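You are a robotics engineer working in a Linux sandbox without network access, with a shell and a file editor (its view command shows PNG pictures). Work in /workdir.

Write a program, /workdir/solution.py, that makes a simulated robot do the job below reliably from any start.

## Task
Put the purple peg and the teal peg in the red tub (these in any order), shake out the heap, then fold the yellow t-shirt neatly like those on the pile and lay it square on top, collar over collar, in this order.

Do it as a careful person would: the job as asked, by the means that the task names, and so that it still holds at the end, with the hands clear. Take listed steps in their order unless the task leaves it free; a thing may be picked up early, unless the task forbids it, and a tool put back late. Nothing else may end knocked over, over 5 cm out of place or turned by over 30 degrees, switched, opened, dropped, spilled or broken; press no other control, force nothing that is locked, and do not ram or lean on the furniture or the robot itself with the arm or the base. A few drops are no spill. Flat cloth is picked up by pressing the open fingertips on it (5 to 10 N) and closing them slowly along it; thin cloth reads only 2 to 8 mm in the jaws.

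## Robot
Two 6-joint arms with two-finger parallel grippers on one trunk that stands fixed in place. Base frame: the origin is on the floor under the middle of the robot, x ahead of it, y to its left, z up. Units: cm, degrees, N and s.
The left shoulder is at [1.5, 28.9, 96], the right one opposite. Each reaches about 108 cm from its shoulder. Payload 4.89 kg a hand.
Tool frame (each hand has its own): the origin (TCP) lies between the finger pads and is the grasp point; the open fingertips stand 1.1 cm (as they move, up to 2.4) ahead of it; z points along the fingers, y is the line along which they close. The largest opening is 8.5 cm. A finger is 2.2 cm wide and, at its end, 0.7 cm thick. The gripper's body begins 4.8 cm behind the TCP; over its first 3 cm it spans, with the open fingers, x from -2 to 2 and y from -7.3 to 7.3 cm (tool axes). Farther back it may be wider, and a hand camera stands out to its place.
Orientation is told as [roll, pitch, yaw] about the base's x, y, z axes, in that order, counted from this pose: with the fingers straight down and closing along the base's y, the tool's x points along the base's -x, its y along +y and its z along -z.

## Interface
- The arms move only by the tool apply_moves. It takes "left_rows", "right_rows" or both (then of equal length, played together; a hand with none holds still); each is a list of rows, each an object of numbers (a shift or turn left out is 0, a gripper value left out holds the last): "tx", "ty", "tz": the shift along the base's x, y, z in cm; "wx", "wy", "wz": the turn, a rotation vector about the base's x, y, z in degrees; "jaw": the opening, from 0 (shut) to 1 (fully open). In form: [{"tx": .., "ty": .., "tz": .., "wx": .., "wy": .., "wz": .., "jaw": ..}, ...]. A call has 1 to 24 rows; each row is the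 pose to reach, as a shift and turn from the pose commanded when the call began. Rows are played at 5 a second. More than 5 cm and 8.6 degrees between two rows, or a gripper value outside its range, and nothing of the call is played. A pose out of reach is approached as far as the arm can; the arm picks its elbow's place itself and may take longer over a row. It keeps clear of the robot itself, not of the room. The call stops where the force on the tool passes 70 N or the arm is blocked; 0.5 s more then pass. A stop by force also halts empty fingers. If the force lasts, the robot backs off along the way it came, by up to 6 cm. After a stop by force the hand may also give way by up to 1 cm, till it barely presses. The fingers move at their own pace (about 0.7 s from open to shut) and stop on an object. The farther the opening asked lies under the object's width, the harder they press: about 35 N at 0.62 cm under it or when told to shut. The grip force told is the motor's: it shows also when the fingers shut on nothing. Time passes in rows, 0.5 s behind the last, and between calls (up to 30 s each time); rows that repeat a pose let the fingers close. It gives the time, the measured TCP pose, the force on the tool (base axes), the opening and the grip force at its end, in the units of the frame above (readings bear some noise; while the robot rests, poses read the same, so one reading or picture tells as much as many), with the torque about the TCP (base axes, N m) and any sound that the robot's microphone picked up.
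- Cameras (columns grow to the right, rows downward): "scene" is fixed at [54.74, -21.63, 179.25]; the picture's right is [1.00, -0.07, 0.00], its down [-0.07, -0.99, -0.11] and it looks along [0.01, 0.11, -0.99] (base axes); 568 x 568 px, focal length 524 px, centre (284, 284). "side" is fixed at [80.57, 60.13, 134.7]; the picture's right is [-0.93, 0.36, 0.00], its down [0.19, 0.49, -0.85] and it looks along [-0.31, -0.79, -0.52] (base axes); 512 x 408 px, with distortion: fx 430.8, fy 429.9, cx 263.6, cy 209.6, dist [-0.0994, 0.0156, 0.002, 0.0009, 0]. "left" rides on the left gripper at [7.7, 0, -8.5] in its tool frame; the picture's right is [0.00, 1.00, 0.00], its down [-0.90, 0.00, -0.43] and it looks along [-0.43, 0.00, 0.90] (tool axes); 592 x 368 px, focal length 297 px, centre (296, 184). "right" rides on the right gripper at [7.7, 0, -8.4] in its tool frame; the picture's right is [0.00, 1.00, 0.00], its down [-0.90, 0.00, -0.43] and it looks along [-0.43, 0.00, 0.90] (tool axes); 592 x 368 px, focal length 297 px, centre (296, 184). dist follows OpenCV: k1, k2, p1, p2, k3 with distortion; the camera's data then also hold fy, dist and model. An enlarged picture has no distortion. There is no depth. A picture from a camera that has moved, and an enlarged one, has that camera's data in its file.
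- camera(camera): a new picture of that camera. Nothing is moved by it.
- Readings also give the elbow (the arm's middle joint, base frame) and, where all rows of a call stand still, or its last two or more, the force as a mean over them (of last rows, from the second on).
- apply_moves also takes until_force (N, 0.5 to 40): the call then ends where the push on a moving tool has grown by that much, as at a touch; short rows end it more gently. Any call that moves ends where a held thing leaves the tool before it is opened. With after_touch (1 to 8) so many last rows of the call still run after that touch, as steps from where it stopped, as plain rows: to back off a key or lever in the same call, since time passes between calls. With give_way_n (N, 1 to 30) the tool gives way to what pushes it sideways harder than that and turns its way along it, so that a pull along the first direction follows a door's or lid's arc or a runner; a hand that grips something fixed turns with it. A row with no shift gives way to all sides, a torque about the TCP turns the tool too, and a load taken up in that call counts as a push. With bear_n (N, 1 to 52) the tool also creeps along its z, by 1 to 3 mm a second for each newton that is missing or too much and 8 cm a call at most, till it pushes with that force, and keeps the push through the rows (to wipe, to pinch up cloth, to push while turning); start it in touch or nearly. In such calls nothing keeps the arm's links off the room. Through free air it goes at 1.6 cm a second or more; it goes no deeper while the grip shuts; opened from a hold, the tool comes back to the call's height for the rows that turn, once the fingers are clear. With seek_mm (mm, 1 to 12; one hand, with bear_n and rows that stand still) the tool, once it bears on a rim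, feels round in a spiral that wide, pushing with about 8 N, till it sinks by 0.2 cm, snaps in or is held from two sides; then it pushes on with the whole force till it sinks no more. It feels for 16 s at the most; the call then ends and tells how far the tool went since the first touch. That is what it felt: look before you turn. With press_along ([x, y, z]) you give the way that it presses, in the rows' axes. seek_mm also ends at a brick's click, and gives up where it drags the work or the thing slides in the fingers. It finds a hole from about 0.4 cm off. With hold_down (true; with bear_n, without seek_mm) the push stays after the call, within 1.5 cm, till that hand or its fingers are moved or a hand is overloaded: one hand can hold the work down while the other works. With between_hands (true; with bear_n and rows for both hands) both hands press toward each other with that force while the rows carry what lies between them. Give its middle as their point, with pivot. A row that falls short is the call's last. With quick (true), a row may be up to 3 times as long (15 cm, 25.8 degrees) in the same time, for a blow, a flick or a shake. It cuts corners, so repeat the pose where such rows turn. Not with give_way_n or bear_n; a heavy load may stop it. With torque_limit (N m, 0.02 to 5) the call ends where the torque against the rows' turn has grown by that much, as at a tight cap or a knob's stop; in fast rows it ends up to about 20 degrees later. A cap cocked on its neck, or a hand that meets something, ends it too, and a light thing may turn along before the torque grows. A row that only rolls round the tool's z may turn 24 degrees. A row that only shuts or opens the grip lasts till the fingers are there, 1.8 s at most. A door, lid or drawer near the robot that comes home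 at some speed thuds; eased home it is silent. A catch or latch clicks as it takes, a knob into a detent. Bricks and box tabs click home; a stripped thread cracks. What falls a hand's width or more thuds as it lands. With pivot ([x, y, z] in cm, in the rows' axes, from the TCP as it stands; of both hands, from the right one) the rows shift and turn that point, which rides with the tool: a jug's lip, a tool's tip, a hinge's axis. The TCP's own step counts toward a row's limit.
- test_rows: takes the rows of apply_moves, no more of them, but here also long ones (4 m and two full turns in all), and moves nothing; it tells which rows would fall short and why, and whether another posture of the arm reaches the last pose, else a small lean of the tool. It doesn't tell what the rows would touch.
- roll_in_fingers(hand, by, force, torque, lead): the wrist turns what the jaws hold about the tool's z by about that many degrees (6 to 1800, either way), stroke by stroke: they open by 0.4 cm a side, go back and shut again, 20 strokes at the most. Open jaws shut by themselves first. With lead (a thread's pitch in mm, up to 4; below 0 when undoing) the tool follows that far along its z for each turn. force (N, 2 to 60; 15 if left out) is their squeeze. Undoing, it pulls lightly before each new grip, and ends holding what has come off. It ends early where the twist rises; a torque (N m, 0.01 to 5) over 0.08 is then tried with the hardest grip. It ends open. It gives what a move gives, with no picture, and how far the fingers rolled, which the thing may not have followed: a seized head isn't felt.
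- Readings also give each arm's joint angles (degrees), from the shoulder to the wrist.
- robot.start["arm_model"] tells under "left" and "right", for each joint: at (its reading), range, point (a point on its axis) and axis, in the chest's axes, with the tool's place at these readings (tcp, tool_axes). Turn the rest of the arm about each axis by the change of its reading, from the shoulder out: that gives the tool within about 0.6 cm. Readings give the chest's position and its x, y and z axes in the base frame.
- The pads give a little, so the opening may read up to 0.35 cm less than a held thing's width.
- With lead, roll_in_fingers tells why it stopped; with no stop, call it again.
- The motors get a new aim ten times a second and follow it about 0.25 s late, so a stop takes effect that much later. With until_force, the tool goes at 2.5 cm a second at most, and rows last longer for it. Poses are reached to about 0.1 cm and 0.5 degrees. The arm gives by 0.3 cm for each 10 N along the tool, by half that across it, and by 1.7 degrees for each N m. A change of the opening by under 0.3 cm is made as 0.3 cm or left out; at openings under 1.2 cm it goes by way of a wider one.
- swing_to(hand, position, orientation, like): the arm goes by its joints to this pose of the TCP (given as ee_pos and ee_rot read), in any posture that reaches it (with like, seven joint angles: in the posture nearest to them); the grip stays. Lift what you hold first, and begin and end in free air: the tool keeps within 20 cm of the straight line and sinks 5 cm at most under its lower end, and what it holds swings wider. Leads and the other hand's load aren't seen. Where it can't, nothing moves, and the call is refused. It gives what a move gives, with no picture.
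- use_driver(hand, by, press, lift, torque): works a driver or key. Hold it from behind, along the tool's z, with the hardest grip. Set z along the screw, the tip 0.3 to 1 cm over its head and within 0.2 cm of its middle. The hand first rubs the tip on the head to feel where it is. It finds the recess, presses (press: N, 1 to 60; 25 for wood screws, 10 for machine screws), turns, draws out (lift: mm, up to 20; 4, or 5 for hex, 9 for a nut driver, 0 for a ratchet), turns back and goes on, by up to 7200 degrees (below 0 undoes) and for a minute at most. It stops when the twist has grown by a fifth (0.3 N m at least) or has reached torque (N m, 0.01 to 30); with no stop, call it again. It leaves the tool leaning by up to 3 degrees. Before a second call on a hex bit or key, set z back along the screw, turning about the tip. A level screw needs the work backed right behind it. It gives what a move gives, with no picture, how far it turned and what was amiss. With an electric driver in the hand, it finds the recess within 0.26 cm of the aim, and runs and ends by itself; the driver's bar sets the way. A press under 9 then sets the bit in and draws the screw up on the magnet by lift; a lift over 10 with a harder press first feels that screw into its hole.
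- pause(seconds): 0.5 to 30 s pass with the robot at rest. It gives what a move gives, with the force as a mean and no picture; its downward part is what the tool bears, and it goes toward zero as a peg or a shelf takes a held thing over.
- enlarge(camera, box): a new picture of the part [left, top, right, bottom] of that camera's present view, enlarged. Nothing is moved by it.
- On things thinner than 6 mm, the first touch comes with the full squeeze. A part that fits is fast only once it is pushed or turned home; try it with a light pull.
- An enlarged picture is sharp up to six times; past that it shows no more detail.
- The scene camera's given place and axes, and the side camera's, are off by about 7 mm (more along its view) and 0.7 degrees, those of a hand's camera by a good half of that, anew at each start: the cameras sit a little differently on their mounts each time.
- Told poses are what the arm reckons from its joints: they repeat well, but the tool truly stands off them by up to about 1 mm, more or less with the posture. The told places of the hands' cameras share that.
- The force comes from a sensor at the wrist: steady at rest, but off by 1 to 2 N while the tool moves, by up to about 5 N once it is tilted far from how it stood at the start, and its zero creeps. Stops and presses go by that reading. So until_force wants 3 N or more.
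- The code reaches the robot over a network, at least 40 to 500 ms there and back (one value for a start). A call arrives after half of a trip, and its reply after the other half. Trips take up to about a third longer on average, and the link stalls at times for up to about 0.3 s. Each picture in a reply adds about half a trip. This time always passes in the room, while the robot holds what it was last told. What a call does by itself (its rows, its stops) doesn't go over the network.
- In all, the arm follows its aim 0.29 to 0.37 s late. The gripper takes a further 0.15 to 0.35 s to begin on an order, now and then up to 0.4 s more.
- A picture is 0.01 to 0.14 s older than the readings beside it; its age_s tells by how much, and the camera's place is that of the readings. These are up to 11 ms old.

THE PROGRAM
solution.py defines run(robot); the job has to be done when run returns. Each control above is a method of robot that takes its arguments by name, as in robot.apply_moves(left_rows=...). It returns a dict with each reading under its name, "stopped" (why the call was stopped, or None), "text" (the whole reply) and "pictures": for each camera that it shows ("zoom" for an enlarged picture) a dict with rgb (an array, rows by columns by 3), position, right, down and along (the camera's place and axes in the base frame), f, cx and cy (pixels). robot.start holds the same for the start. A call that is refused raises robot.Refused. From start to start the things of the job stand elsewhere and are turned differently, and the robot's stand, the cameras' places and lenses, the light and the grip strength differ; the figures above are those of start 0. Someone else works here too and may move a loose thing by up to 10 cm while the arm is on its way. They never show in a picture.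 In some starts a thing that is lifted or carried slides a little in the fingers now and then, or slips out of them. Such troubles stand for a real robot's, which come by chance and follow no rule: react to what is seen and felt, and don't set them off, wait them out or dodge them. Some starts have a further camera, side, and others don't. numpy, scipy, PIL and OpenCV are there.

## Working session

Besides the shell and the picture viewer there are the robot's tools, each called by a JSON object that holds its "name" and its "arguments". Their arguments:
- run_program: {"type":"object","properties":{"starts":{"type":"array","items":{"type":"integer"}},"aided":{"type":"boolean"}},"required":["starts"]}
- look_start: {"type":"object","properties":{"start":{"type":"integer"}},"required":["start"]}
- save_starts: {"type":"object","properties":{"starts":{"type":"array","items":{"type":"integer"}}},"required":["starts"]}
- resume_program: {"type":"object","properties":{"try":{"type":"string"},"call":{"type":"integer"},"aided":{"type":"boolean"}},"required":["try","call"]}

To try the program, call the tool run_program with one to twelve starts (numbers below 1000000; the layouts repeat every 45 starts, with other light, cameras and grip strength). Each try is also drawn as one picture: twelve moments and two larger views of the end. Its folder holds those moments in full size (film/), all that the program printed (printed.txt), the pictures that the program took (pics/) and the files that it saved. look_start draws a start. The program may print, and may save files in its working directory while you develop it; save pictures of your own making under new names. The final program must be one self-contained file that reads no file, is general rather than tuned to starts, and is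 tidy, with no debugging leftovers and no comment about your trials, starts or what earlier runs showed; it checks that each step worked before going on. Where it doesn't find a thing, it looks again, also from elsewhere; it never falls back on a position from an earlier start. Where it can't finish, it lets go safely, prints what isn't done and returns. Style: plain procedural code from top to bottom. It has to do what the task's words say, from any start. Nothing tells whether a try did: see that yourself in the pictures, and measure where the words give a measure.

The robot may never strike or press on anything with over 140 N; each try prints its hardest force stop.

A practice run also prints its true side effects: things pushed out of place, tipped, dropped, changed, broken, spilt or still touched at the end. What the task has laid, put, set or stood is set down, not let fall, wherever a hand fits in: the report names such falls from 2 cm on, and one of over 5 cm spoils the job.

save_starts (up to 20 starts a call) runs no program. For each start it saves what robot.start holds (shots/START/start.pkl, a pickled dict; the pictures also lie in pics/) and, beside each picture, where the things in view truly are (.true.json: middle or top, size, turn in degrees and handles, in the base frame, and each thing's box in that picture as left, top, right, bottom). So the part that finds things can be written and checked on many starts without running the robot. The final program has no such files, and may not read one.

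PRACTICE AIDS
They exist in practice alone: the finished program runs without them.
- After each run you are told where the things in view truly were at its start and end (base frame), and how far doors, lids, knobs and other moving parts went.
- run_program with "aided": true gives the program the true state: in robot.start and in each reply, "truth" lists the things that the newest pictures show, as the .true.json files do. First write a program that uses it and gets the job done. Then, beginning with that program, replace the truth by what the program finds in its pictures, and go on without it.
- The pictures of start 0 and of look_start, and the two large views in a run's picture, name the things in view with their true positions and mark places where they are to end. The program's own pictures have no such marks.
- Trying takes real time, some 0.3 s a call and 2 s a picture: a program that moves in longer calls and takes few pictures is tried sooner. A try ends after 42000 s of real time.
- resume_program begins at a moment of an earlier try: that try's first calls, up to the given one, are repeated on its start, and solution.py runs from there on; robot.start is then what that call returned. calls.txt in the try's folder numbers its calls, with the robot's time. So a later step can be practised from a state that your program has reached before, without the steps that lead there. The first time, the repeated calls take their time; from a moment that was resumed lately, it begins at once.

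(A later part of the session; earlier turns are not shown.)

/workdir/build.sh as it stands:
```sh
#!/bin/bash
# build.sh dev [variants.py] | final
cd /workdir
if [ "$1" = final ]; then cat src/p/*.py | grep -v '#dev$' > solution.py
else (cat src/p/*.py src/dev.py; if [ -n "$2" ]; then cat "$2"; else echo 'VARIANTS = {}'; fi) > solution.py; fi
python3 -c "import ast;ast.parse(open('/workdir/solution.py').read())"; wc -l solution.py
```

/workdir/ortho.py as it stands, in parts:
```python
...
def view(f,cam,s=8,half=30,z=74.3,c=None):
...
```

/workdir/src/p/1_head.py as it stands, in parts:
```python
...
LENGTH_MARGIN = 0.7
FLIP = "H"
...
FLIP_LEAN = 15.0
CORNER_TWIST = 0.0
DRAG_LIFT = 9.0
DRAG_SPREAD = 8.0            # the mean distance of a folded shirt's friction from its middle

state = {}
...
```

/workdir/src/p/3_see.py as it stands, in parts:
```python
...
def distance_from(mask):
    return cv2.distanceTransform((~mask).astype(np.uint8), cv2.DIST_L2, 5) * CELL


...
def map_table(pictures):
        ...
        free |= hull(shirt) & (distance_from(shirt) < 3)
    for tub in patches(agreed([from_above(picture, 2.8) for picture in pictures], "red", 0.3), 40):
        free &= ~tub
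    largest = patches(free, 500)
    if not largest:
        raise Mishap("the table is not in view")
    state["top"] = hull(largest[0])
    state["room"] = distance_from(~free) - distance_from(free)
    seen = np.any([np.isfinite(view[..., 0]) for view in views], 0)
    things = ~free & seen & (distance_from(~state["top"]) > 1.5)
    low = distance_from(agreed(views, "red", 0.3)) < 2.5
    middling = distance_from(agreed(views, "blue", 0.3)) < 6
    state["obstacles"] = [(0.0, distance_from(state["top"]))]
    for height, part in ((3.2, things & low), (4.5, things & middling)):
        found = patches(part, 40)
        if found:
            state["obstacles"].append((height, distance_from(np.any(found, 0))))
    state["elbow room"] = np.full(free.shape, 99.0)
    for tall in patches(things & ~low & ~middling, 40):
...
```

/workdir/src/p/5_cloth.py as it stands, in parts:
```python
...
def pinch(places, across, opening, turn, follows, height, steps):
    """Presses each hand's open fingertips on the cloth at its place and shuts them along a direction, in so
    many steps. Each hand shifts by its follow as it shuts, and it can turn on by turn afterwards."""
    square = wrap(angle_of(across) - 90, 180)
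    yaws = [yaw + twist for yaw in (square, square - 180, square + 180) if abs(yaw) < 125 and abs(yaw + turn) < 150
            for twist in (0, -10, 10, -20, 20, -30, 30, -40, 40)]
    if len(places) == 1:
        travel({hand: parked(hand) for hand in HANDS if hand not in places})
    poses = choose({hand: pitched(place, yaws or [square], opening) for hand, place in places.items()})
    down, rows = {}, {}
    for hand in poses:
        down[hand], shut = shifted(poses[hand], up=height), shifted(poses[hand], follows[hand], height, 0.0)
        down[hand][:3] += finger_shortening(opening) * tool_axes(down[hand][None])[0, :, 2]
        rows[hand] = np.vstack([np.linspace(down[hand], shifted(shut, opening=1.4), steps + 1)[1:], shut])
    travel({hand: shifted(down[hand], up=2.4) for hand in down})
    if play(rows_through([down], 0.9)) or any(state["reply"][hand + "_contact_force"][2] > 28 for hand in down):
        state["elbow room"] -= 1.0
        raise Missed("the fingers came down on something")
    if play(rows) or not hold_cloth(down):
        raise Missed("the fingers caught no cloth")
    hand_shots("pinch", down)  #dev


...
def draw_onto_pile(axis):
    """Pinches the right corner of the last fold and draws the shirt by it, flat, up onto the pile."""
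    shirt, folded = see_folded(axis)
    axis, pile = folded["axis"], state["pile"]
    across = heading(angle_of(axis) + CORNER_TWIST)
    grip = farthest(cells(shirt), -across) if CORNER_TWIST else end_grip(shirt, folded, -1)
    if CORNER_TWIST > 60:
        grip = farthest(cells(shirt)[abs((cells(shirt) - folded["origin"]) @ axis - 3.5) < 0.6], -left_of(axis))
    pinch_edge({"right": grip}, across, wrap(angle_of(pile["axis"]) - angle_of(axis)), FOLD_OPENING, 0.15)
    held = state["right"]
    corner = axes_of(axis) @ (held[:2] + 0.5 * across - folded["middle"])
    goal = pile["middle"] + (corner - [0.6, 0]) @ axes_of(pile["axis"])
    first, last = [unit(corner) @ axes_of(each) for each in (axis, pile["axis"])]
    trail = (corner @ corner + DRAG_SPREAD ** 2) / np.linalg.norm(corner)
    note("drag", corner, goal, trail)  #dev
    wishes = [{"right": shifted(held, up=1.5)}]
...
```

View /workdir/pics/m.png

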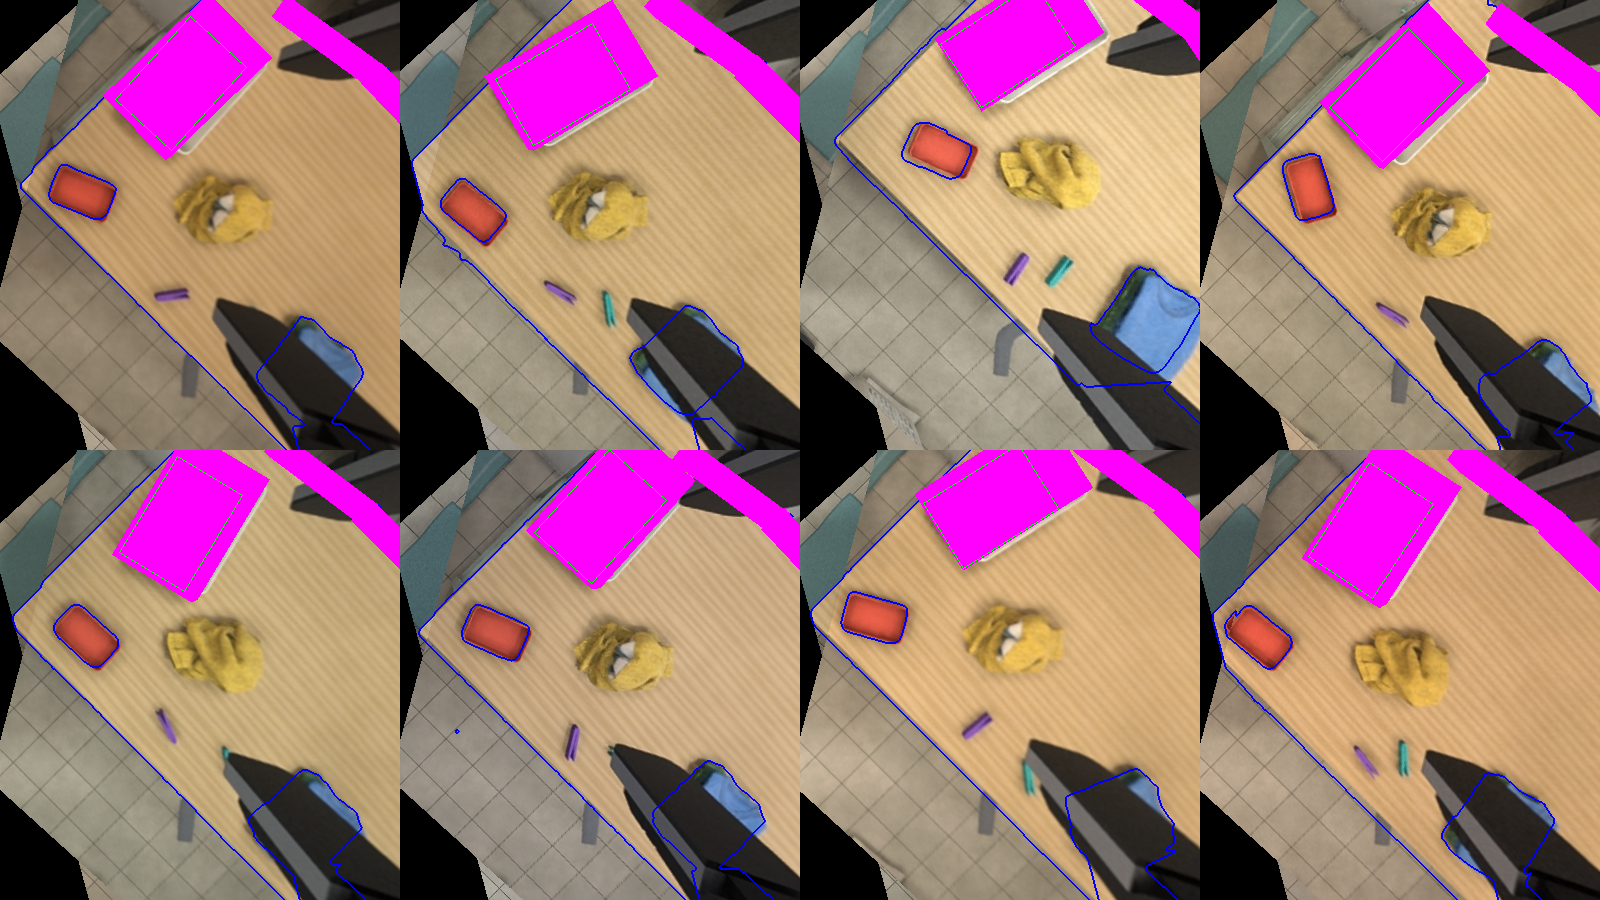

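```bash
cd /workdir; cat > sub.py <<'E'
def sub(f,a,b):
    p='/workdir/src/p/'+f; s=open(p).read(); assert s.count(a)==1,(f,a,s.count(a)); open(p,'w').write(s.replace(a,b))
E
python3 - <<'E'
from sub import sub
sub('3_see.py','''    seen = np.any([np.isfinite(view[..., 0]) for view in views], 0)
    things = ~free & seen & (distance_from(~state["top"]) > 1.5)
''','''    unseen = np.all([np.isnan(view[..., 0]) for view in views], 0)
    things = ~free & (distance_from(unseen | ~state["top"]) > 1.5)
''')
E
cat > src/v13.py <<'E'
VARIANTS = {n: dict(FLIP=f, DRAG_LIFT=l, CORNER_TWIST=t, LENGTH_MARGIN=1.2 if f != 'H' else 0.5) for n, f, l, t in [
    (139, 'C', 10., 0.), (152, 'C', 14., 90.), (149, 'C', 6., 40.), (135, 'H', 6., 90.), (136, 'H', 10., 40.), (138, 'H', 14., 90.),
    (142, 'H', 20., 40.), (145, 'H', 10., 0.), (146, 'H', 10., 90.), (137, 'F', 14., 40.), (144, 'F', 6., 0.), (141, 'F', 14., 0.)]}
E
./build.sh dev src/v13.py; (python3 mock.py 139 152 149 135 136 138 > /tmp/a.txt 2>&1 & python3 mock.py 142 145 146 137 144 141 > /tmp/b.txt 2>&1; wait); cat /tmp/a.txt /tmp/b.txt; for n in 139 152 149 135 138 142 145 146; do echo $n; grep -h -E '^(path|goals|nearer|flip|  TIGHT)' /tmp/mk/x_start$n/log.txt | cut -c1-260; done
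```

```text
1339 solution.py
start 139 sim 233 cpu 4.6 stage 8 {}
start 152 sim 226 cpu 4.4 stage 8 {}
start 149 sim 228 cpu 4.1 stage 8 {('draw_onto_pile', 7): [0.0, 0.0, 13.8], ('travel', 8): [0.0, 0.0, 14.8]}
start 135 sim 235 cpu 4.4 stage 8 {('travel', 5): [1.0, 0.0, 0.0]}
start 136 sim 239 cpu 4.8 stage 8 {}
start 138 sim 240 cpu 4.9 stage 8 {('pinch', 1): [0.0, 1.2, 0.0]}
start 142 sim 233 cpu 4.5 stage 8 {}
start 145 sim 242 cpu 5.0 stage 8 {}
start 146 sim 239 cpu 4.7 stage 8 {}
start 137 sim 239 cpu 4.7 stage 8 {}
start 144 sim 240 cpu 5.0 stage 8 {}
start 141 sim 237 cpu 4.9 stage 8 {}
139
path miss 1.473 slant 30.74 23.15 reach 99.98
goals {right:[102.3 -24.8  82.3  17.3  17.1   7.7   0. ]} {right:[105.6 -45.3  88.1 -19.2  24.2  13.8   0. ]} {right:[ 96.  -66.3  79.3 -55.5   8.5   9.6   0. ]}
152
path miss 1.153 slant 31.77 14.46 reach 93.86
goals {right:[ 92.8 -13.8  87.4 -60.    1.1  10.8   0. ]} {right:[ 99.3 -32.   92.2 -93.5  11.6  12.4   0. ]} {right:[  98.3  -55.9   79.4 -121.9    8.5   14.9    0. ]}
149
path miss 2.872 slant 37.77 35.88 reach 105.5
goals {right:[ 107.9  -14.8   79.  -125.3   37.8   13.7    0. ]} {right:[ 111.3  -36.3   84.1 -157.7   39.4   13.9    0. ]} {right:[  97.4  -54.    79.3 -204.2    1.2  -31.4    0. ]}
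135
nearer -0.02359
flip -37.99 {left:[  90.2   -8.6   95.7 -120.    15.   -20.     0. ] right:[  83.5  -20.4   95.7 -130.     0.     0.     0. ]} {left:[  73.2    1.2   76.4 -120.    12.3  -15.     0. ] right:[  66.4  -10.5   76.4 -130.    17.3   -5.     0. ]}
path miss 0.9076 slant 33.02 21.13 reach 99.15
goals {right:[103.5 -25.7  84.1 -78.5  18.5   9.7   0. ]} {right:[ 104.6  -39.4   84.1 -103.5   18.7   13.6    0. ]} {right:[ 101.2  -54.4   79.3 -126.1   14.4   15.     0. ]}
138
nearer 4.018
flip -37.6 {left:[  94.3  -13.6   95.7 -120.    30.   -25.     0. ] right:[ 87.5 -25.4  95.7  60.    0.    0.    0. ]} {left:[  77.2   -3.7   76.4 -120.    17.3  -10.     0. ] right:[ 70.4 -15.6  76.4  60.   12.3 -10.    0. ]}
path miss 7.202 slant 54.19 54.19 reach 105.5
goals {right:[111.3 -36.3  91.9 -93.   41.4  12.3   0. ]} {right:[ 111.2  -50.    91.9 -112.7   41.     9.5    0. ]} {right:[ 105.4  -59.8   79.1 -136.8   27.3   14.8    0. ]}
142
nearer -3.083
flip -46.26 {left:[  85.3   -4.5   95.7 -120.     5.   -15.     0. ] right:[  78.4  -16.5   95.7 -120.     0.     0.     0. ]} {left:[  68.3    5.4   76.4 -120.     7.3  -10.     0. ] right:[  61.3   -6.7   76.4 -120.    17.3   -5.     0. ]}
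path miss 1.023 slant 34.84 24.15 reach 95.92
goals {right:[100.1 -23.5  98.2  48.4  18.9  10.1   0. ]} {right:[100.1 -38.   98.2  21.2  19.7  14.    0. ]} {right:[ 93.9 -53.1  79.4  -5.    1.4  14.9   0. ]}
145
nearer 8.722
flip -18.12 {left:[ 91.3  -6.6  95.7  70.   15.  -20.    0. ] right:[ 84.5 -18.4  95.7  60.    0.    0.    0. ]} {left:[ 74.2   3.2  76.4  70.   12.3 -15.    0. ] right:[67.4 -8.5 76.4 60.  17.3 -5.   0. ]}
path miss 9.208 slant 55.55 18.83 reach 105.5
goals {right:[109.8 -23.3  87.9   5.5  38.9  10.1   0. ]} {right:[111.2 -34.5  87.9 -13.5  37.8  13.1   0. ]} {right:[111.5 -42.9  79.5 -23.8  40.2  14.2   0. ]}
146
nearer 1.885
flip -30 {left:[  88.1   -0.9   95.5 -110.     5.   -15.     0. ] right:[  81.6  -12.1   95.5 -130.     0.     0.     0. ]} {left:[  71.2    8.8   76.4 -110.    17.3  -10.     0. ] right:[  64.8   -2.3   76.4 -130.    22.3    0.     0. ]}
path miss 17.08 slant 64.43 64.43 reach 105.5
goals {right:[109.3 -20.4  87.9 -87.   35.2  21.3   0. ]} {right:[ 111.1  -33.2   87.9 -104.3   39.    13.7    0. ]} {right:[ 107.   -41.8   79.1 -126.9   24.7   15.     0. ]}
```

```bash
cd /workdir; python3 - <<'E'
from sub import sub
sub('5_cloth.py','abs(yaw) < 125 and abs(yaw + turn) < 150','abs(yaw) < 140 and abs(yaw + turn) < 150')
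sub('5_cloth.py','@ axis - 3.5) < 0.6]','@ axis - SIDE_STATION) < 0.6]')
sub('1_head.py','CORNER_TWIST = 0.0\n','CORNER_TWIST = 0.0\nSIDE_STATION = 3.5\n')
E
cat >> src/v13.py <<'E'
VARIANTS[138]['SIDE_STATION'] = 5.5; VARIANTS[146]['SIDE_STATION'] = 6.5
E
./build.sh dev src/v13.py; (python3 mock.py 139 152 149 135 136 138 > /tmp/a.txt 2>&1 & python3 mock.py 142 145 146 137 144 141 > /tmp/b.txt 2>&1; wait); cat /tmp/a.txt /tmp/b.txt; for n in 149 138 146; do echo $n; grep -h -E '^(path|goals|  TIGHT)' /tmp/mk/x_start$n/log.txt | cut -c1-260; done
```

```text
1341 solution.py
start 139 sim 233 cpu 4.7 stage 8 {}
start 152 sim 226 cpu 4.4 stage 8 {}
start 149 sim 223 cpu 4.3 stage 8 {}
start 135 sim 235 cpu 4.7 stage 8 {('travel', 5): [1.0, 0.0, 0.0]}
start 136 sim 239 cpu 4.7 stage 8 {}
start 138 sim 241 cpu 4.5 stage 8 {('pinch', 1): [0.0, 1.2, 0.0]}
start 142 sim 233 cpu 5.0 stage 8 {}
start 145 sim 242 cpu 5.3 stage 8 {}
start 146 sim 239 cpu 4.9 stage 8 {}
start 137 sim 239 cpu 4.9 stage 8 {}
start 144 sim 240 cpu 4.7 stage 8 {}
start 141 sim 237 cpu 4.7 stage 8 {}
149
path miss 2.872 slant 37.77 35.88 reach 105.5
goals {right:[107.9 -14.8  79.   54.7  37.8  13.7   0. ]} {right:[111.3 -36.3  84.1  22.3  39.4  13.9   0. ]} {right:[ 97.4 -54.   79.3 -24.2  11.2  13.6   0. ]}
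138
path miss 3.76 slant 48.37 46.48 reach 105.5
goals {right:[111.2 -33.8  91.9 -97.   40.4  11.5   0. ]} {right:[ 111.3  -47.7   91.9 -118.9   40.4    9.3    0. ]} {right:[ 107.1  -58.5   79.1 -140.2   30.9   10.     0. ]}
146
path miss 11.49 slant 59.05 53.39 reach 105.5
goals {right:[108.2 -15.9  87.9 -95.2  34.   25.3   0. ]} {right:[ 110.7  -29.2   87.9 -115.3   38.3   13.4    0. ]} {right:[ 109.5  -39.9   79.1 -132.5   32.5   14.8    0. ]}
```

{"name": "run_program", "arguments": {"starts": [139,152,149,135,136,138,142,145,146,137,144,141], "aided": true}}

```text
start 139: the program ran to its end; ended at 266 s after 129 calls; force stops 0; side effects: none; picture: runs/013_start139/film.png
truly, at the start (base frame, cm): purple peg middle [64.0, -32.4, 74.8], turned -104.0 degrees; red tub top [43.8, -0.8, 74.4], turned 138.0 degrees; teal peg middle [77.9, -44.2, 74.8], turned 47.0 degrees; yellow t-shirt middle [74.7, -12.9, 77.2], its own corners (two of the hem, then the upper outer ends) [[79.9, -7.0, 74.1], [75.5, -12.7, 74.1], [64.3, -9.4, 74.1], [84.0, -14.5, 74.1]], the middle of its top edge [67.2, -17.2, 74.5], 21% lying open; red tub middle [43.8, -0.8, 75.5], turned -42.0 degrees; small washing basket middle [65.1, 21.1, 78.2], turned -134.0 degrees
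truly, at the end (base frame, cm): purple peg middle [46.1, -0.9, 75.2], turned 132.0 degrees; red tub top [43.6, -0.9, 74.4], turned 138.0 degrees; teal peg middle [41.1, -0.9, 75.2], turned -43.0 degrees; yellow t-shirt middle [97.7, -55.4, 79.7], its own corners (two of the hem, then the upper outer ends) [[104.0, -46.0, 78.7], [104.4, -49.9, 79.2], [99.5, -54.2, 79.5], [91.3, -55.1, 79.0]], the middle of its top edge [106.4, -49.0, 79.6], 29% lying open; folded blue t-shirt middle [99.0, -55.6, 77.1], turned -57.0 degrees; folded green t-shirt middle [99.7, -55.0, 75.0], turned -60.0 degrees; small washing basket middle [65.1, 21.1, 78.2], turned -134.0 degrees

start 152: the program ran to its end; ended at 274 s after 126 calls; force stops 0; side effects: none; picture: runs/013_start152/film.png
truly, at the start (base frame, cm): purple peg middle [65.5, -29.8, 74.8], turned -54.0 degrees; red tub top [39.8, 1.1, 74.4], turned 141.0 degrees; teal peg middle [74.8, -29.1, 74.8], turned -88.0 degrees; yellow t-shirt middle [74.7, -5.8, 77.2], its own corners (two of the hem, then the upper outer ends) [[79.9, 0.1, 74.1], [75.5, -5.6, 74.1], [64.3, -2.4, 74.1], [84.0, -7.4, 74.1]], the middle of its top edge [67.2, -10.2, 74.5], 21% lying open; red tub middle [39.8, 1.1, 75.5], turned -39.0 degrees; small washing basket middle [67.7, 27.4, 78.2], turned -123.0 degrees
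truly, at the end (base frame, cm): purple peg middle [41.8, 1.4, 75.2], turned -43.0 degrees; red tub top [39.7, 1.0, 74.4], turned 141.0 degrees; teal peg middle [36.9, 1.1, 75.2], turned -39.0 degrees; yellow t-shirt middle [97.8, -45.6, 79.9], its own corners (two of the hem, then the upper outer ends) [[102.8, -37.0, 79.2], [104.5, -43.6, 79.0], [95.8, -48.2, 79.4], [96.2, -37.2, 79.4]], the middle of its top edge [107.1, -40.4, 78.3], 28% lying open; folded blue t-shirt middle [97.6, -45.6, 77.1], turned -33.0 degrees; folded green t-shirt middle [97.5, -44.0, 75.0], turned -36.0 degrees; small washing basket middle [67.7, 27.4, 78.2], turned -123.0 degrees

start 149: the program ran to its end; ended at 223 s after 105 calls; force stops 0; side effects: none; picture: runs/013_start149/film.png
truly, at the start (base frame, cm): purple peg middle [68.8, -22.0, 74.8], turned 38.0 degrees; red tub top [43.7, 4.9, 74.4], turned 164.0 degrees; teal peg middle [81.5, -34.7, 74.8], turned -82.0 degrees; yellow t-shirt middle [77.3, -0.5, 77.2], its own corners (two of the hem, then the upper outer ends) [[72.1, -6.5, 74.1], [76.5, -0.7, 74.1], [87.8, -4.0, 74.1], [68.0, 1.0, 74.1]], the middle of its top edge [84.9, 3.8, 74.5], 20% lying open; red tub middle [43.7, 4.9, 75.5], turned -16.0 degrees; small washing basket middle [72.7, 33.4, 78.2], turned -148.0 degrees
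truly, at the end (base frame, cm): purple peg middle [45.8, 5.9, 75.2], turned -20.0 degrees; red tub top [43.6, 4.7, 74.4], turned 164.0 degrees; teal peg middle [41.4, 3.7, 75.2], turned -17.0 degrees; yellow t-shirt middle [79.3, -6.9, 74.8], its own corners (two of the hem, then the upper outer ends) [[57.6, -9.3, 75.9], [57.7, -4.5, 76.2], [90.0, -5.8, 75.9], [89.4, -4.4, 76.9]], the middle of its top edge [98.6, -6.1, 74.3], 51% lying open; folded blue t-shirt middle [102.7, -44.1, 77.1], turned -67.0 degrees; folded green t-shirt middle [103.1, -43.2, 75.0], turned -69.0 degrees; small washing basket middle [72.7, 33.4, 78.2], turned -148.0 degrees
Not done: fold the t-shirt, lay it on the pile (the fingers caught no cloth).

start 135: the program ran to its end; ended at 291 s after 141 calls; force stops 0; side effects: none; picture: runs/013_start135/film.png
truly, at the start (base frame, cm): purple peg middle [68.5, -25.4, 74.8], turned 7.0 degrees; red tub top [46.1, 0.0, 74.4], turned 158.0 degrees; teal peg middle [85.9, -29.9, 74.8], turned -168.0 degrees; yellow t-shirt middle [80.9, -4.1, 77.2], its own corners (two of the hem, then the upper outer ends) [[75.6, -10.0, 74.1], [80.1, -4.3, 74.1], [91.3, -7.5, 74.1], [71.6, -2.5, 74.1]], the middle of its top edge [88.4, 0.3, 74.5], 20% lying open; small washing basket middle [70.2, 26.7, 78.2], turned -132.0 degrees; red tub middle [46.1, 0.0, 75.5], turned -22.0 degrees
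truly, at the end (base frame, cm): purple peg middle [48.2, 0.5, 75.2], turned -28.0 degrees; red tub top [46.0, -0.3, 74.4], turned 158.0 degrees; teal peg middle [43.5, -1.2, 75.2], turned 158.0 degrees; yellow t-shirt middle [100.9, -45.2, 79.6], its own corners (two of the hem, then the upper outer ends) [[102.4, -30.9, 79.3], [108.6, -38.5, 79.7], [105.1, -47.4, 79.9], [98.8, -40.7, 78.7]], the middle of its top edge [108.1, -41.0, 79.8], 29% lying open; folded blue t-shirt middle [101.1, -43.9, 77.1], turned -37.0 degrees; folded green t-shirt middle [101.3, -42.3, 75.0], turned -40.0 degrees; small washing basket middle [70.2, 26.7, 78.2], turned -132.0 degrees

start 136: the program ran to its end; ended at 307 s after 142 calls; force stops 0; side effects: none; picture: runs/013_start136/film.png
truly, at the start (base frame, cm): purple peg middle [66.5, -20.6, 74.8], turned 116.0 degrees; red tub top [46.7, 1.6, 74.4], turned 137.0 degrees; teal peg middle [81.9, -29.9, 74.8], turned -75.0 degrees; yellow t-shirt middle [78.2, -2.3, 77.2], its own corners (two of the hem, then the upper outer ends) [[83.5, 3.6, 74.1], [79.0, -2.1, 74.1], [67.8, 1.2, 74.1], [87.5, -3.8, 74.1]], the middle of its top edge [70.7, -6.6, 74.5], 21% lying open; red tub middle [46.7, 1.6, 75.5], turned -43.0 degrees; small washing basket middle [70.2, 28.9, 78.2], turned -121.0 degrees
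truly, at the end (base frame, cm): purple peg middle [49.0, 1.5, 75.2], turned 132.0 degrees; red tub top [46.6, 1.4, 74.4], turned 138.0 degrees; teal peg middle [44.0, 1.4, 75.2], turned -44.0 degrees; yellow t-shirt middle [99.0, -43.5, 79.4], its own corners (two of the hem, then the upper outer ends) [[102.9, -29.5, 77.7], [108.2, -37.2, 78.6], [97.4, -42.0, 80.3], [101.8, -40.9, 78.7]], the middle of its top edge [107.9, -41.4, 80.1], 30% lying open; folded blue t-shirt middle [100.0, -44.5, 77.1], turned -46.0 degrees; folded green t-shirt middle [100.6, -43.6, 75.0], turned -48.0 degrees; small washing basket middle [70.2, 28.9, 78.2], turned -121.0 degrees

start 138: the program ran to its end; ended at 275 s after 138 calls; force stops 0; side effects: none; picture: runs/013_start138/film.png
truly, at the start (base frame, cm): purple peg middle [72.6, -30.4, 74.8], turned -32.0 degrees; red tub top [52.5, 0.8, 74.4], turned 107.0 degrees; teal peg middle [88.3, -33.4, 74.8], turned 13.0 degrees; yellow t-shirt middle [84.4, -7.6, 77.2], its own corners (two of the hem, then the upper outer ends) [[79.2, -13.5, 74.1], [83.6, -7.8, 74.1], [94.8, -11.1, 74.1], [75.1, -6.1, 74.1]], the middle of its top edge [91.9, -3.3, 74.5], 20% lying open; red tub middle [52.5, 0.8, 75.5], turned -73.0 degrees; small washing basket middle [73.9, 23.7, 78.2], turned -135.0 degrees
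truly, at the end (base frame, cm): purple peg middle [55.5, 0.0, 75.2], turned -75.0 degrees; red tub top [52.9, 0.9, 74.4], turned 108.0 degrees; teal peg middle [51.2, 2.6, 75.2], turned -71.0 degrees; yellow t-shirt middle [111.8, -50.7, 80.7], its own corners (two of the hem, then the upper outer ends) [[115.2, -40.6, 81.4], [108.5, -48.6, 80.9], [109.1, -56.7, 83.7], [117.6, -46.1, 80.0]], the middle of its top edge [107.0, -47.2, 80.3], 18% lying open; folded blue t-shirt middle [108.4, -49.8, 77.1], turned -54.0 degrees; folded green t-shirt middle [109.3, -49.3, 75.0], turned -56.0 degrees

start 142: the program ran to its end; ended at 276 s after 134 calls; force stops 0; side effects: none; picture: runs/013_start142/film.png
truly, at the start (base frame, cm): purple peg middle [64.5, -25.1, 74.8], turned -31.0 degrees; red tub top [43.5, -5.2, 74.4], turned 140.0 degrees; teal peg middle [76.5, -29.4, 74.8], turned -81.0 degrees; yellow t-shirt middle [73.8, -4.1, 77.2], its own corners (two of the hem, then the upper outer ends) [[68.6, -10.0, 74.1], [73.0, -4.3, 74.1], [84.2, -7.5, 74.1], [64.5, -2.5, 74.1]], the middle of its top edge [81.3, 0.3, 74.5], 20% lying open; small washing basket middle [65.8, 26.3, 78.2], turned -150.0 degrees; red tub middle [43.5, -5.2, 75.5], turned -40.0 degrees
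truly, at the end (base frame, cm): purple peg middle [45.9, -5.2, 75.2], turned -44.0 degrees; red tub top [43.4, -5.3, 74.4], turned 140.0 degrees; teal peg middle [40.9, -5.3, 75.2], turned -41.0 degrees; yellow t-shirt middle [94.9, -41.3, 79.0], its own corners (two of the hem, then the upper outer ends) [[102.2, -27.9, 75.0], [102.3, -42.0, 79.2], [101.5, -44.4, 79.9], [88.3, -27.7, 74.9]], the middle of its top edge [103.1, -40.4, 79.4], 32% lying open; folded blue t-shirt middle [95.4, -41.8, 77.1], turned -46.0 degrees; folded green t-shirt middle [96.0, -40.9, 75.0], turned -48.0 degrees; small washing basket middle [65.8, 26.3, 78.2], turned -150.0 degrees

start 145: the program ran to its end; ended at 304 s after 160 calls; force stops 0; side effects: none; picture: runs/013_start145/film.png
truly, at the start (base frame, cm): purple peg middle [78.0, -19.0, 74.8], turned -123.0 degrees; red tub top [59.4, 10.1, 74.4], turned 156.0 degrees; teal peg middle [88.2, -19.8, 74.8], turned 51.0 degrees; yellow t-shirt middle [85.3, 4.8, 77.2], its own corners (two of the hem, then the upper outer ends) [[90.5, 10.7, 74.1], [86.1, 5.0, 74.1], [74.9, 8.2, 74.1], [94.6, 3.2, 74.1]], the middle of its top edge [77.8, 0.4, 74.5], 21% lying open; red tub middle [59.4, 10.1, 75.5], turned -24.0 degrees; small washing basket middle [77.0, 36.1, 78.2], turned -147.0 degrees
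truly, at the end (base frame, cm): purple peg middle [61.0, 11.9, 75.2], turned 151.0 degrees; red tub top [58.5, 10.7, 74.4], turned 156.0 degrees; teal peg middle [56.4, 10.4, 75.2], turned -24.0 degrees; yellow t-shirt middle [107.9, -32.3, 79.1], its own corners (two of the hem, then the upper outer ends) [[103.0, -21.5, 74.2], [117.2, -27.0, 78.9], [105.7, -29.8, 79.8], [102.6, -15.9, 74.6]], the middle of its top edge [120.0, -31.7, 78.3], 33% lying open; folded blue t-shirt middle [110.6, -31.5, 77.1], turned -34.0 degrees; folded green t-shirt middle [110.1, -29.8, 75.0], turned -37.0 degrees

start 146: the program ran to its end; ended at 278 s after 138 calls; force stops 0; side effects: none; picture: runs/013_start146/film.png
truly, at the start (base frame, cm): purple peg middle [77.9, -20.0, 74.8], turned -48.0 degrees; red tub top [51.4, 14.1, 74.4], turned 129.0 degrees; teal peg middle [89.1, -23.2, 74.8], turned 39.0 degrees; yellow t-shirt middle [85.3, 4.8, 77.2], its own corners (two of the hem, then the upper outer ends) [[90.5, 10.7, 74.1], [86.1, 5.0, 74.1], [74.9, 8.2, 74.1], [94.6, 3.2, 74.1]], the middle of its top edge [77.8, 0.4, 74.5], 21% lying open; red tub middle [51.4, 14.1, 75.5], turned -51.0 degrees; small washing basket middle [79.6, 37.5, 78.2], turned -146.0 degrees
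truly, at the end (base frame, cm): purple peg middle [53.5, 13.5, 75.2], turned -56.0 degrees; red tub top [51.1, 14.0, 74.4], turned 129.0 degrees; teal peg middle [48.5, 14.3, 75.2], turned -51.0 degrees; yellow t-shirt middle [109.4, -31.4, 79.2], its own corners (two of the hem, then the upper outer ends) [[116.5, -18.0, 77.3], [119.2, -20.9, 79.1], [110.7, -28.8, 79.7], [107.3, -32.2, 78.8]], the middle of its top edge [116.1, -29.3, 79.6], 31% lying open; folded blue t-shirt middle [109.9, -31.9, 77.1], turned -54.0 degrees; folded green t-shirt middle [110.8, -31.4, 75.0], turned -57.0 degrees

start 137: the program ran to its end; ended at 278 s after 140 calls; force stops 0; side effects: none; picture: runs/013_start137/film.png
truly, at the start (base frame, cm): purple peg middle [66.6, -20.3, 74.8], turned -48.0 degrees; red tub top [50.4, 10.1, 74.4], turned 167.0 degrees; teal peg middle [83.8, -27.2, 74.8], turned -8.0 degrees; yellow t-shirt middle [81.8, 1.2, 77.2], its own corners (two of the hem, then the upper outer ends) [[87.0, 7.2, 74.1], [82.5, 1.4, 74.1], [71.3, 4.7, 74.1], [91.1, -0.3, 74.1]], the middle of its top edge [74.2, -3.1, 74.5], 21% lying open; red tub middle [50.4, 10.1, 75.5], turned -13.0 degrees; small washing basket middle [74.2, 32.7, 78.2], turned -119.0 degrees
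truly, at the end (base frame, cm): purple peg middle [52.3, 11.3, 75.2], turned -17.0 degrees; red tub top [50.3, 9.9, 74.4], turned 167.0 degrees; teal peg middle [48.2, 8.8, 75.2], turned -14.0 degrees; yellow t-shirt middle [106.9, -40.7, 79.5], its own corners (two of the hem, then the upper outer ends) [[108.1, -31.8, 78.4], [113.1, -40.6, 78.3], [108.6, -34.7, 79.8], [112.6, -34.6, 79.1]], the middle of its top edge [116.1, -32.7, 75.4], 31% lying open; folded blue t-shirt middle [106.0, -40.9, 77.1], turned -33.0 degrees; folded green t-shirt middle [105.9, -39.3, 75.0], turned -36.0 degrees; small washing basket middle [74.2, 32.7, 78.2], turned -119.0 degrees

start 144: the program ran to its end; ended at 269 s after 138 calls; force stops 0; side effects: none; picture: runs/013_start144/film.png
truly, at the start (base frame, cm): purple peg middle [63.3, -27.7, 74.8], turned -121.0 degrees; red tub top [45.4, -1.8, 74.4], turned 169.0 degrees; teal peg middle [77.2, -33.4, 74.8], turned 112.0 degrees; yellow t-shirt middle [74.7, -5.8, 77.2], its own corners (two of the hem, then the upper outer ends) [[79.9, 0.1, 74.1], [75.5, -5.6, 74.1], [64.3, -2.4, 74.1], [84.0, -7.4, 74.1]], the middle of its top edge [67.2, -10.2, 74.5], 21% lying open; red tub middle [45.4, -1.8, 75.5], turned -11.0 degrees; small washing basket middle [66.4, 27.8, 78.2], turned -137.0 degrees
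truly, at the end (base frame, cm): purple peg middle [47.6, -0.4, 75.2], turned 164.0 degrees; red tub top [45.4, -1.7, 74.4], turned 169.0 degrees; teal peg middle [43.2, -2.8, 75.2], turned 169.0 degrees; yellow t-shirt middle [95.9, -42.9, 79.0], its own corners (two of the hem, then the upper outer ends) [[93.3, -27.5, 75.6], [106.5, -43.1, 78.5], [98.7, -38.5, 79.5], [98.7, -39.7, 79.1]], the middle of its top edge [107.0, -36.7, 78.3], 33% lying open; folded blue t-shirt middle [99.5, -42.5, 77.1], turned -52.0 degrees; folded green t-shirt middle [100.5, -42.0, 75.0], turned -55.0 degrees; small washing basket middle [66.4, 27.8, 78.2], turned -137.0 degrees

start 141: the program ran to its end; ended at 263 s after 144 calls; force stops 0; side effects: none; picture: runs/013_start141/film.png
truly, at the start (base frame, cm): purple peg middle [68.7, -25.4, 74.8], turned -101.0 degrees; red tub top [49.7, 1.8, 74.4], turned 156.0 degrees; teal peg middle [81.9, -28.3, 74.8], turned 168.0 degrees; yellow t-shirt middle [80.9, -4.1, 77.2], its own corners (two of the hem, then the upper outer ends) [[75.6, -10.0, 74.1], [80.1, -4.3, 74.1], [91.3, -7.5, 74.1], [71.6, -2.5, 74.1]], the middle of its top edge [88.4, 0.3, 74.5], 20% lying open; small washing basket middle [75.1, 30.9, 78.2], turned -132.0 degrees; red tub middle [49.7, 1.8, 75.5], turned -24.0 degrees
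truly, at the end (base frame, cm): purple peg middle [52.0, 3.0, 75.2], turned 151.0 degrees; red tub top [49.7, 1.9, 74.4], turned 156.0 degrees; teal peg middle [47.4, 1.5, 75.2], turned 157.0 degrees; yellow t-shirt middle [101.4, -42.5, 79.6], its own corners (two of the hem, then the upper outer ends) [[97.3, -32.3, 78.2], [107.6, -37.8, 78.6], [101.6, -37.3, 81.1], [100.5, -38.5, 80.1]], the middle of its top edge [111.1, -35.8, 76.7], 29% lying open; folded blue t-shirt middle [101.4, -43.2, 77.1], turned -46.0 degrees; folded green t-shirt middle [102.0, -42.4, 75.0], turned -49.0 degrees; small washing basket middle [75.1, 30.9, 78.2], turned -132.0 degrees
```

```bash
cd /workdir && ls && ls tries 2>/dev/null | tail -30; wc -l src/p/*.py; cat view.py | head -80
```

```text
build.sh
chain.py
col.py
fit2.py
fitcol.py
layouts.pkl
lib.py
mk.sh
mock.py
mock0.py
mockall.sh
mont.py
ortho.py
pics
runs
shots
solution.py
src
start0
sub.py
tab.py
view.py
  156 src/p/1_head.py
  246 src/p/2_arm.py
  256 src/p/3_see.py
  116 src/p/4_pegs.py
  496 src/p/5_cloth.py
 1270 total
"""view.py cols px/cm half tag[,tag] run start[,start] [cam index]: top views of the snapshots"""
import pickle,sys,glob,cv2,numpy as np
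from ortho import ortho,sheet
def top(f,s,half,k=-1,c=None,z=None):
    d=pickle.load(open(f,'rb')); t=(d['truth'] or {}).get('yellow t-shirt'); tag=f.split('_')[-1][:-4]
    m=None if d['mask'] is None else np.unpackbits(d['mask']).reshape(480,600)
    if tag in('laid','pile'): c=d['pile']['middle']; z=79.5 if tag=='laid' else 78
    if c is None: c=np.argwhere(m).mean(0)/4+[20,-85] if m is not None else t['centre'][:2]
    c=np.round(c); x0,y1=c[0]-half,c[1]+half
    im=ortho(d['pics'][k][1],x0,c[0]+half,c[1]-half,y1,s,z or 74.6).copy(); px=lambda q:(int((q[0]-x0)*s),int((y1-q[1])*s))
    for x in range(int(np.ceil(x0/10)*10),int(c[0]+half),10):
        cv2.putText(im,str(x),(int((x-x0)*s)-8,10),0,.33,(0,0,255))
        for y in range(int(np.floor(y1/10)*10),int(c[1]-half),-10):
            cv2.circle(im,px((x,y)),1,(0,0,255),-1); cv2.putText(im,str(y),(0,int((y1-y)*s)+4),0,.33,(0,0,255))
    if t:
        for q in list(t['own_corners'])+[t['neck']]: cv2.circle(im,px(q),2,(255,0,255),1)
    cv2.putText(im,f.split('start')[-1][:-4],(3,im.shape[0]-5),0,.42,(200,0,200))
    return im
def files(tags,run,starts): return [f for n in starts.split(',') for f in sorted(glob.glob(f'/workdir/runs/{run}_start{n}/*.pkl')) if f.split('_')[-1][:-4] in tags.split(',')]
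if __name__=='__main__':
    cols,s,half,tags,run,starts=sys.argv[1:7]; k=int(sys.argv[7]) if len(sys.argv)>7 else -1
    if half=='raw':
        ims=[]
        for f in files(tags,run,starts):
            ps=pickle.load(open(f,'rb'))['pics']
            for c,p,_ in (ps if len(sys.argv)<8 else [ps[k]]):
                im=cv2.resize(p['rgb'],None,fx=float(s),fy=float(s),interpolation=cv2.INTER_AREA); cv2.putText(im,f.split('start')[-1][:-4]+' '+c,(3,12),0,.42,(255,0,255)); ims.append(im)
        sheet(ims,int(cols))
    else: sheet([top(f,float(s),float(half),k) for f in files(tags,run,starts)],int(cols))
```

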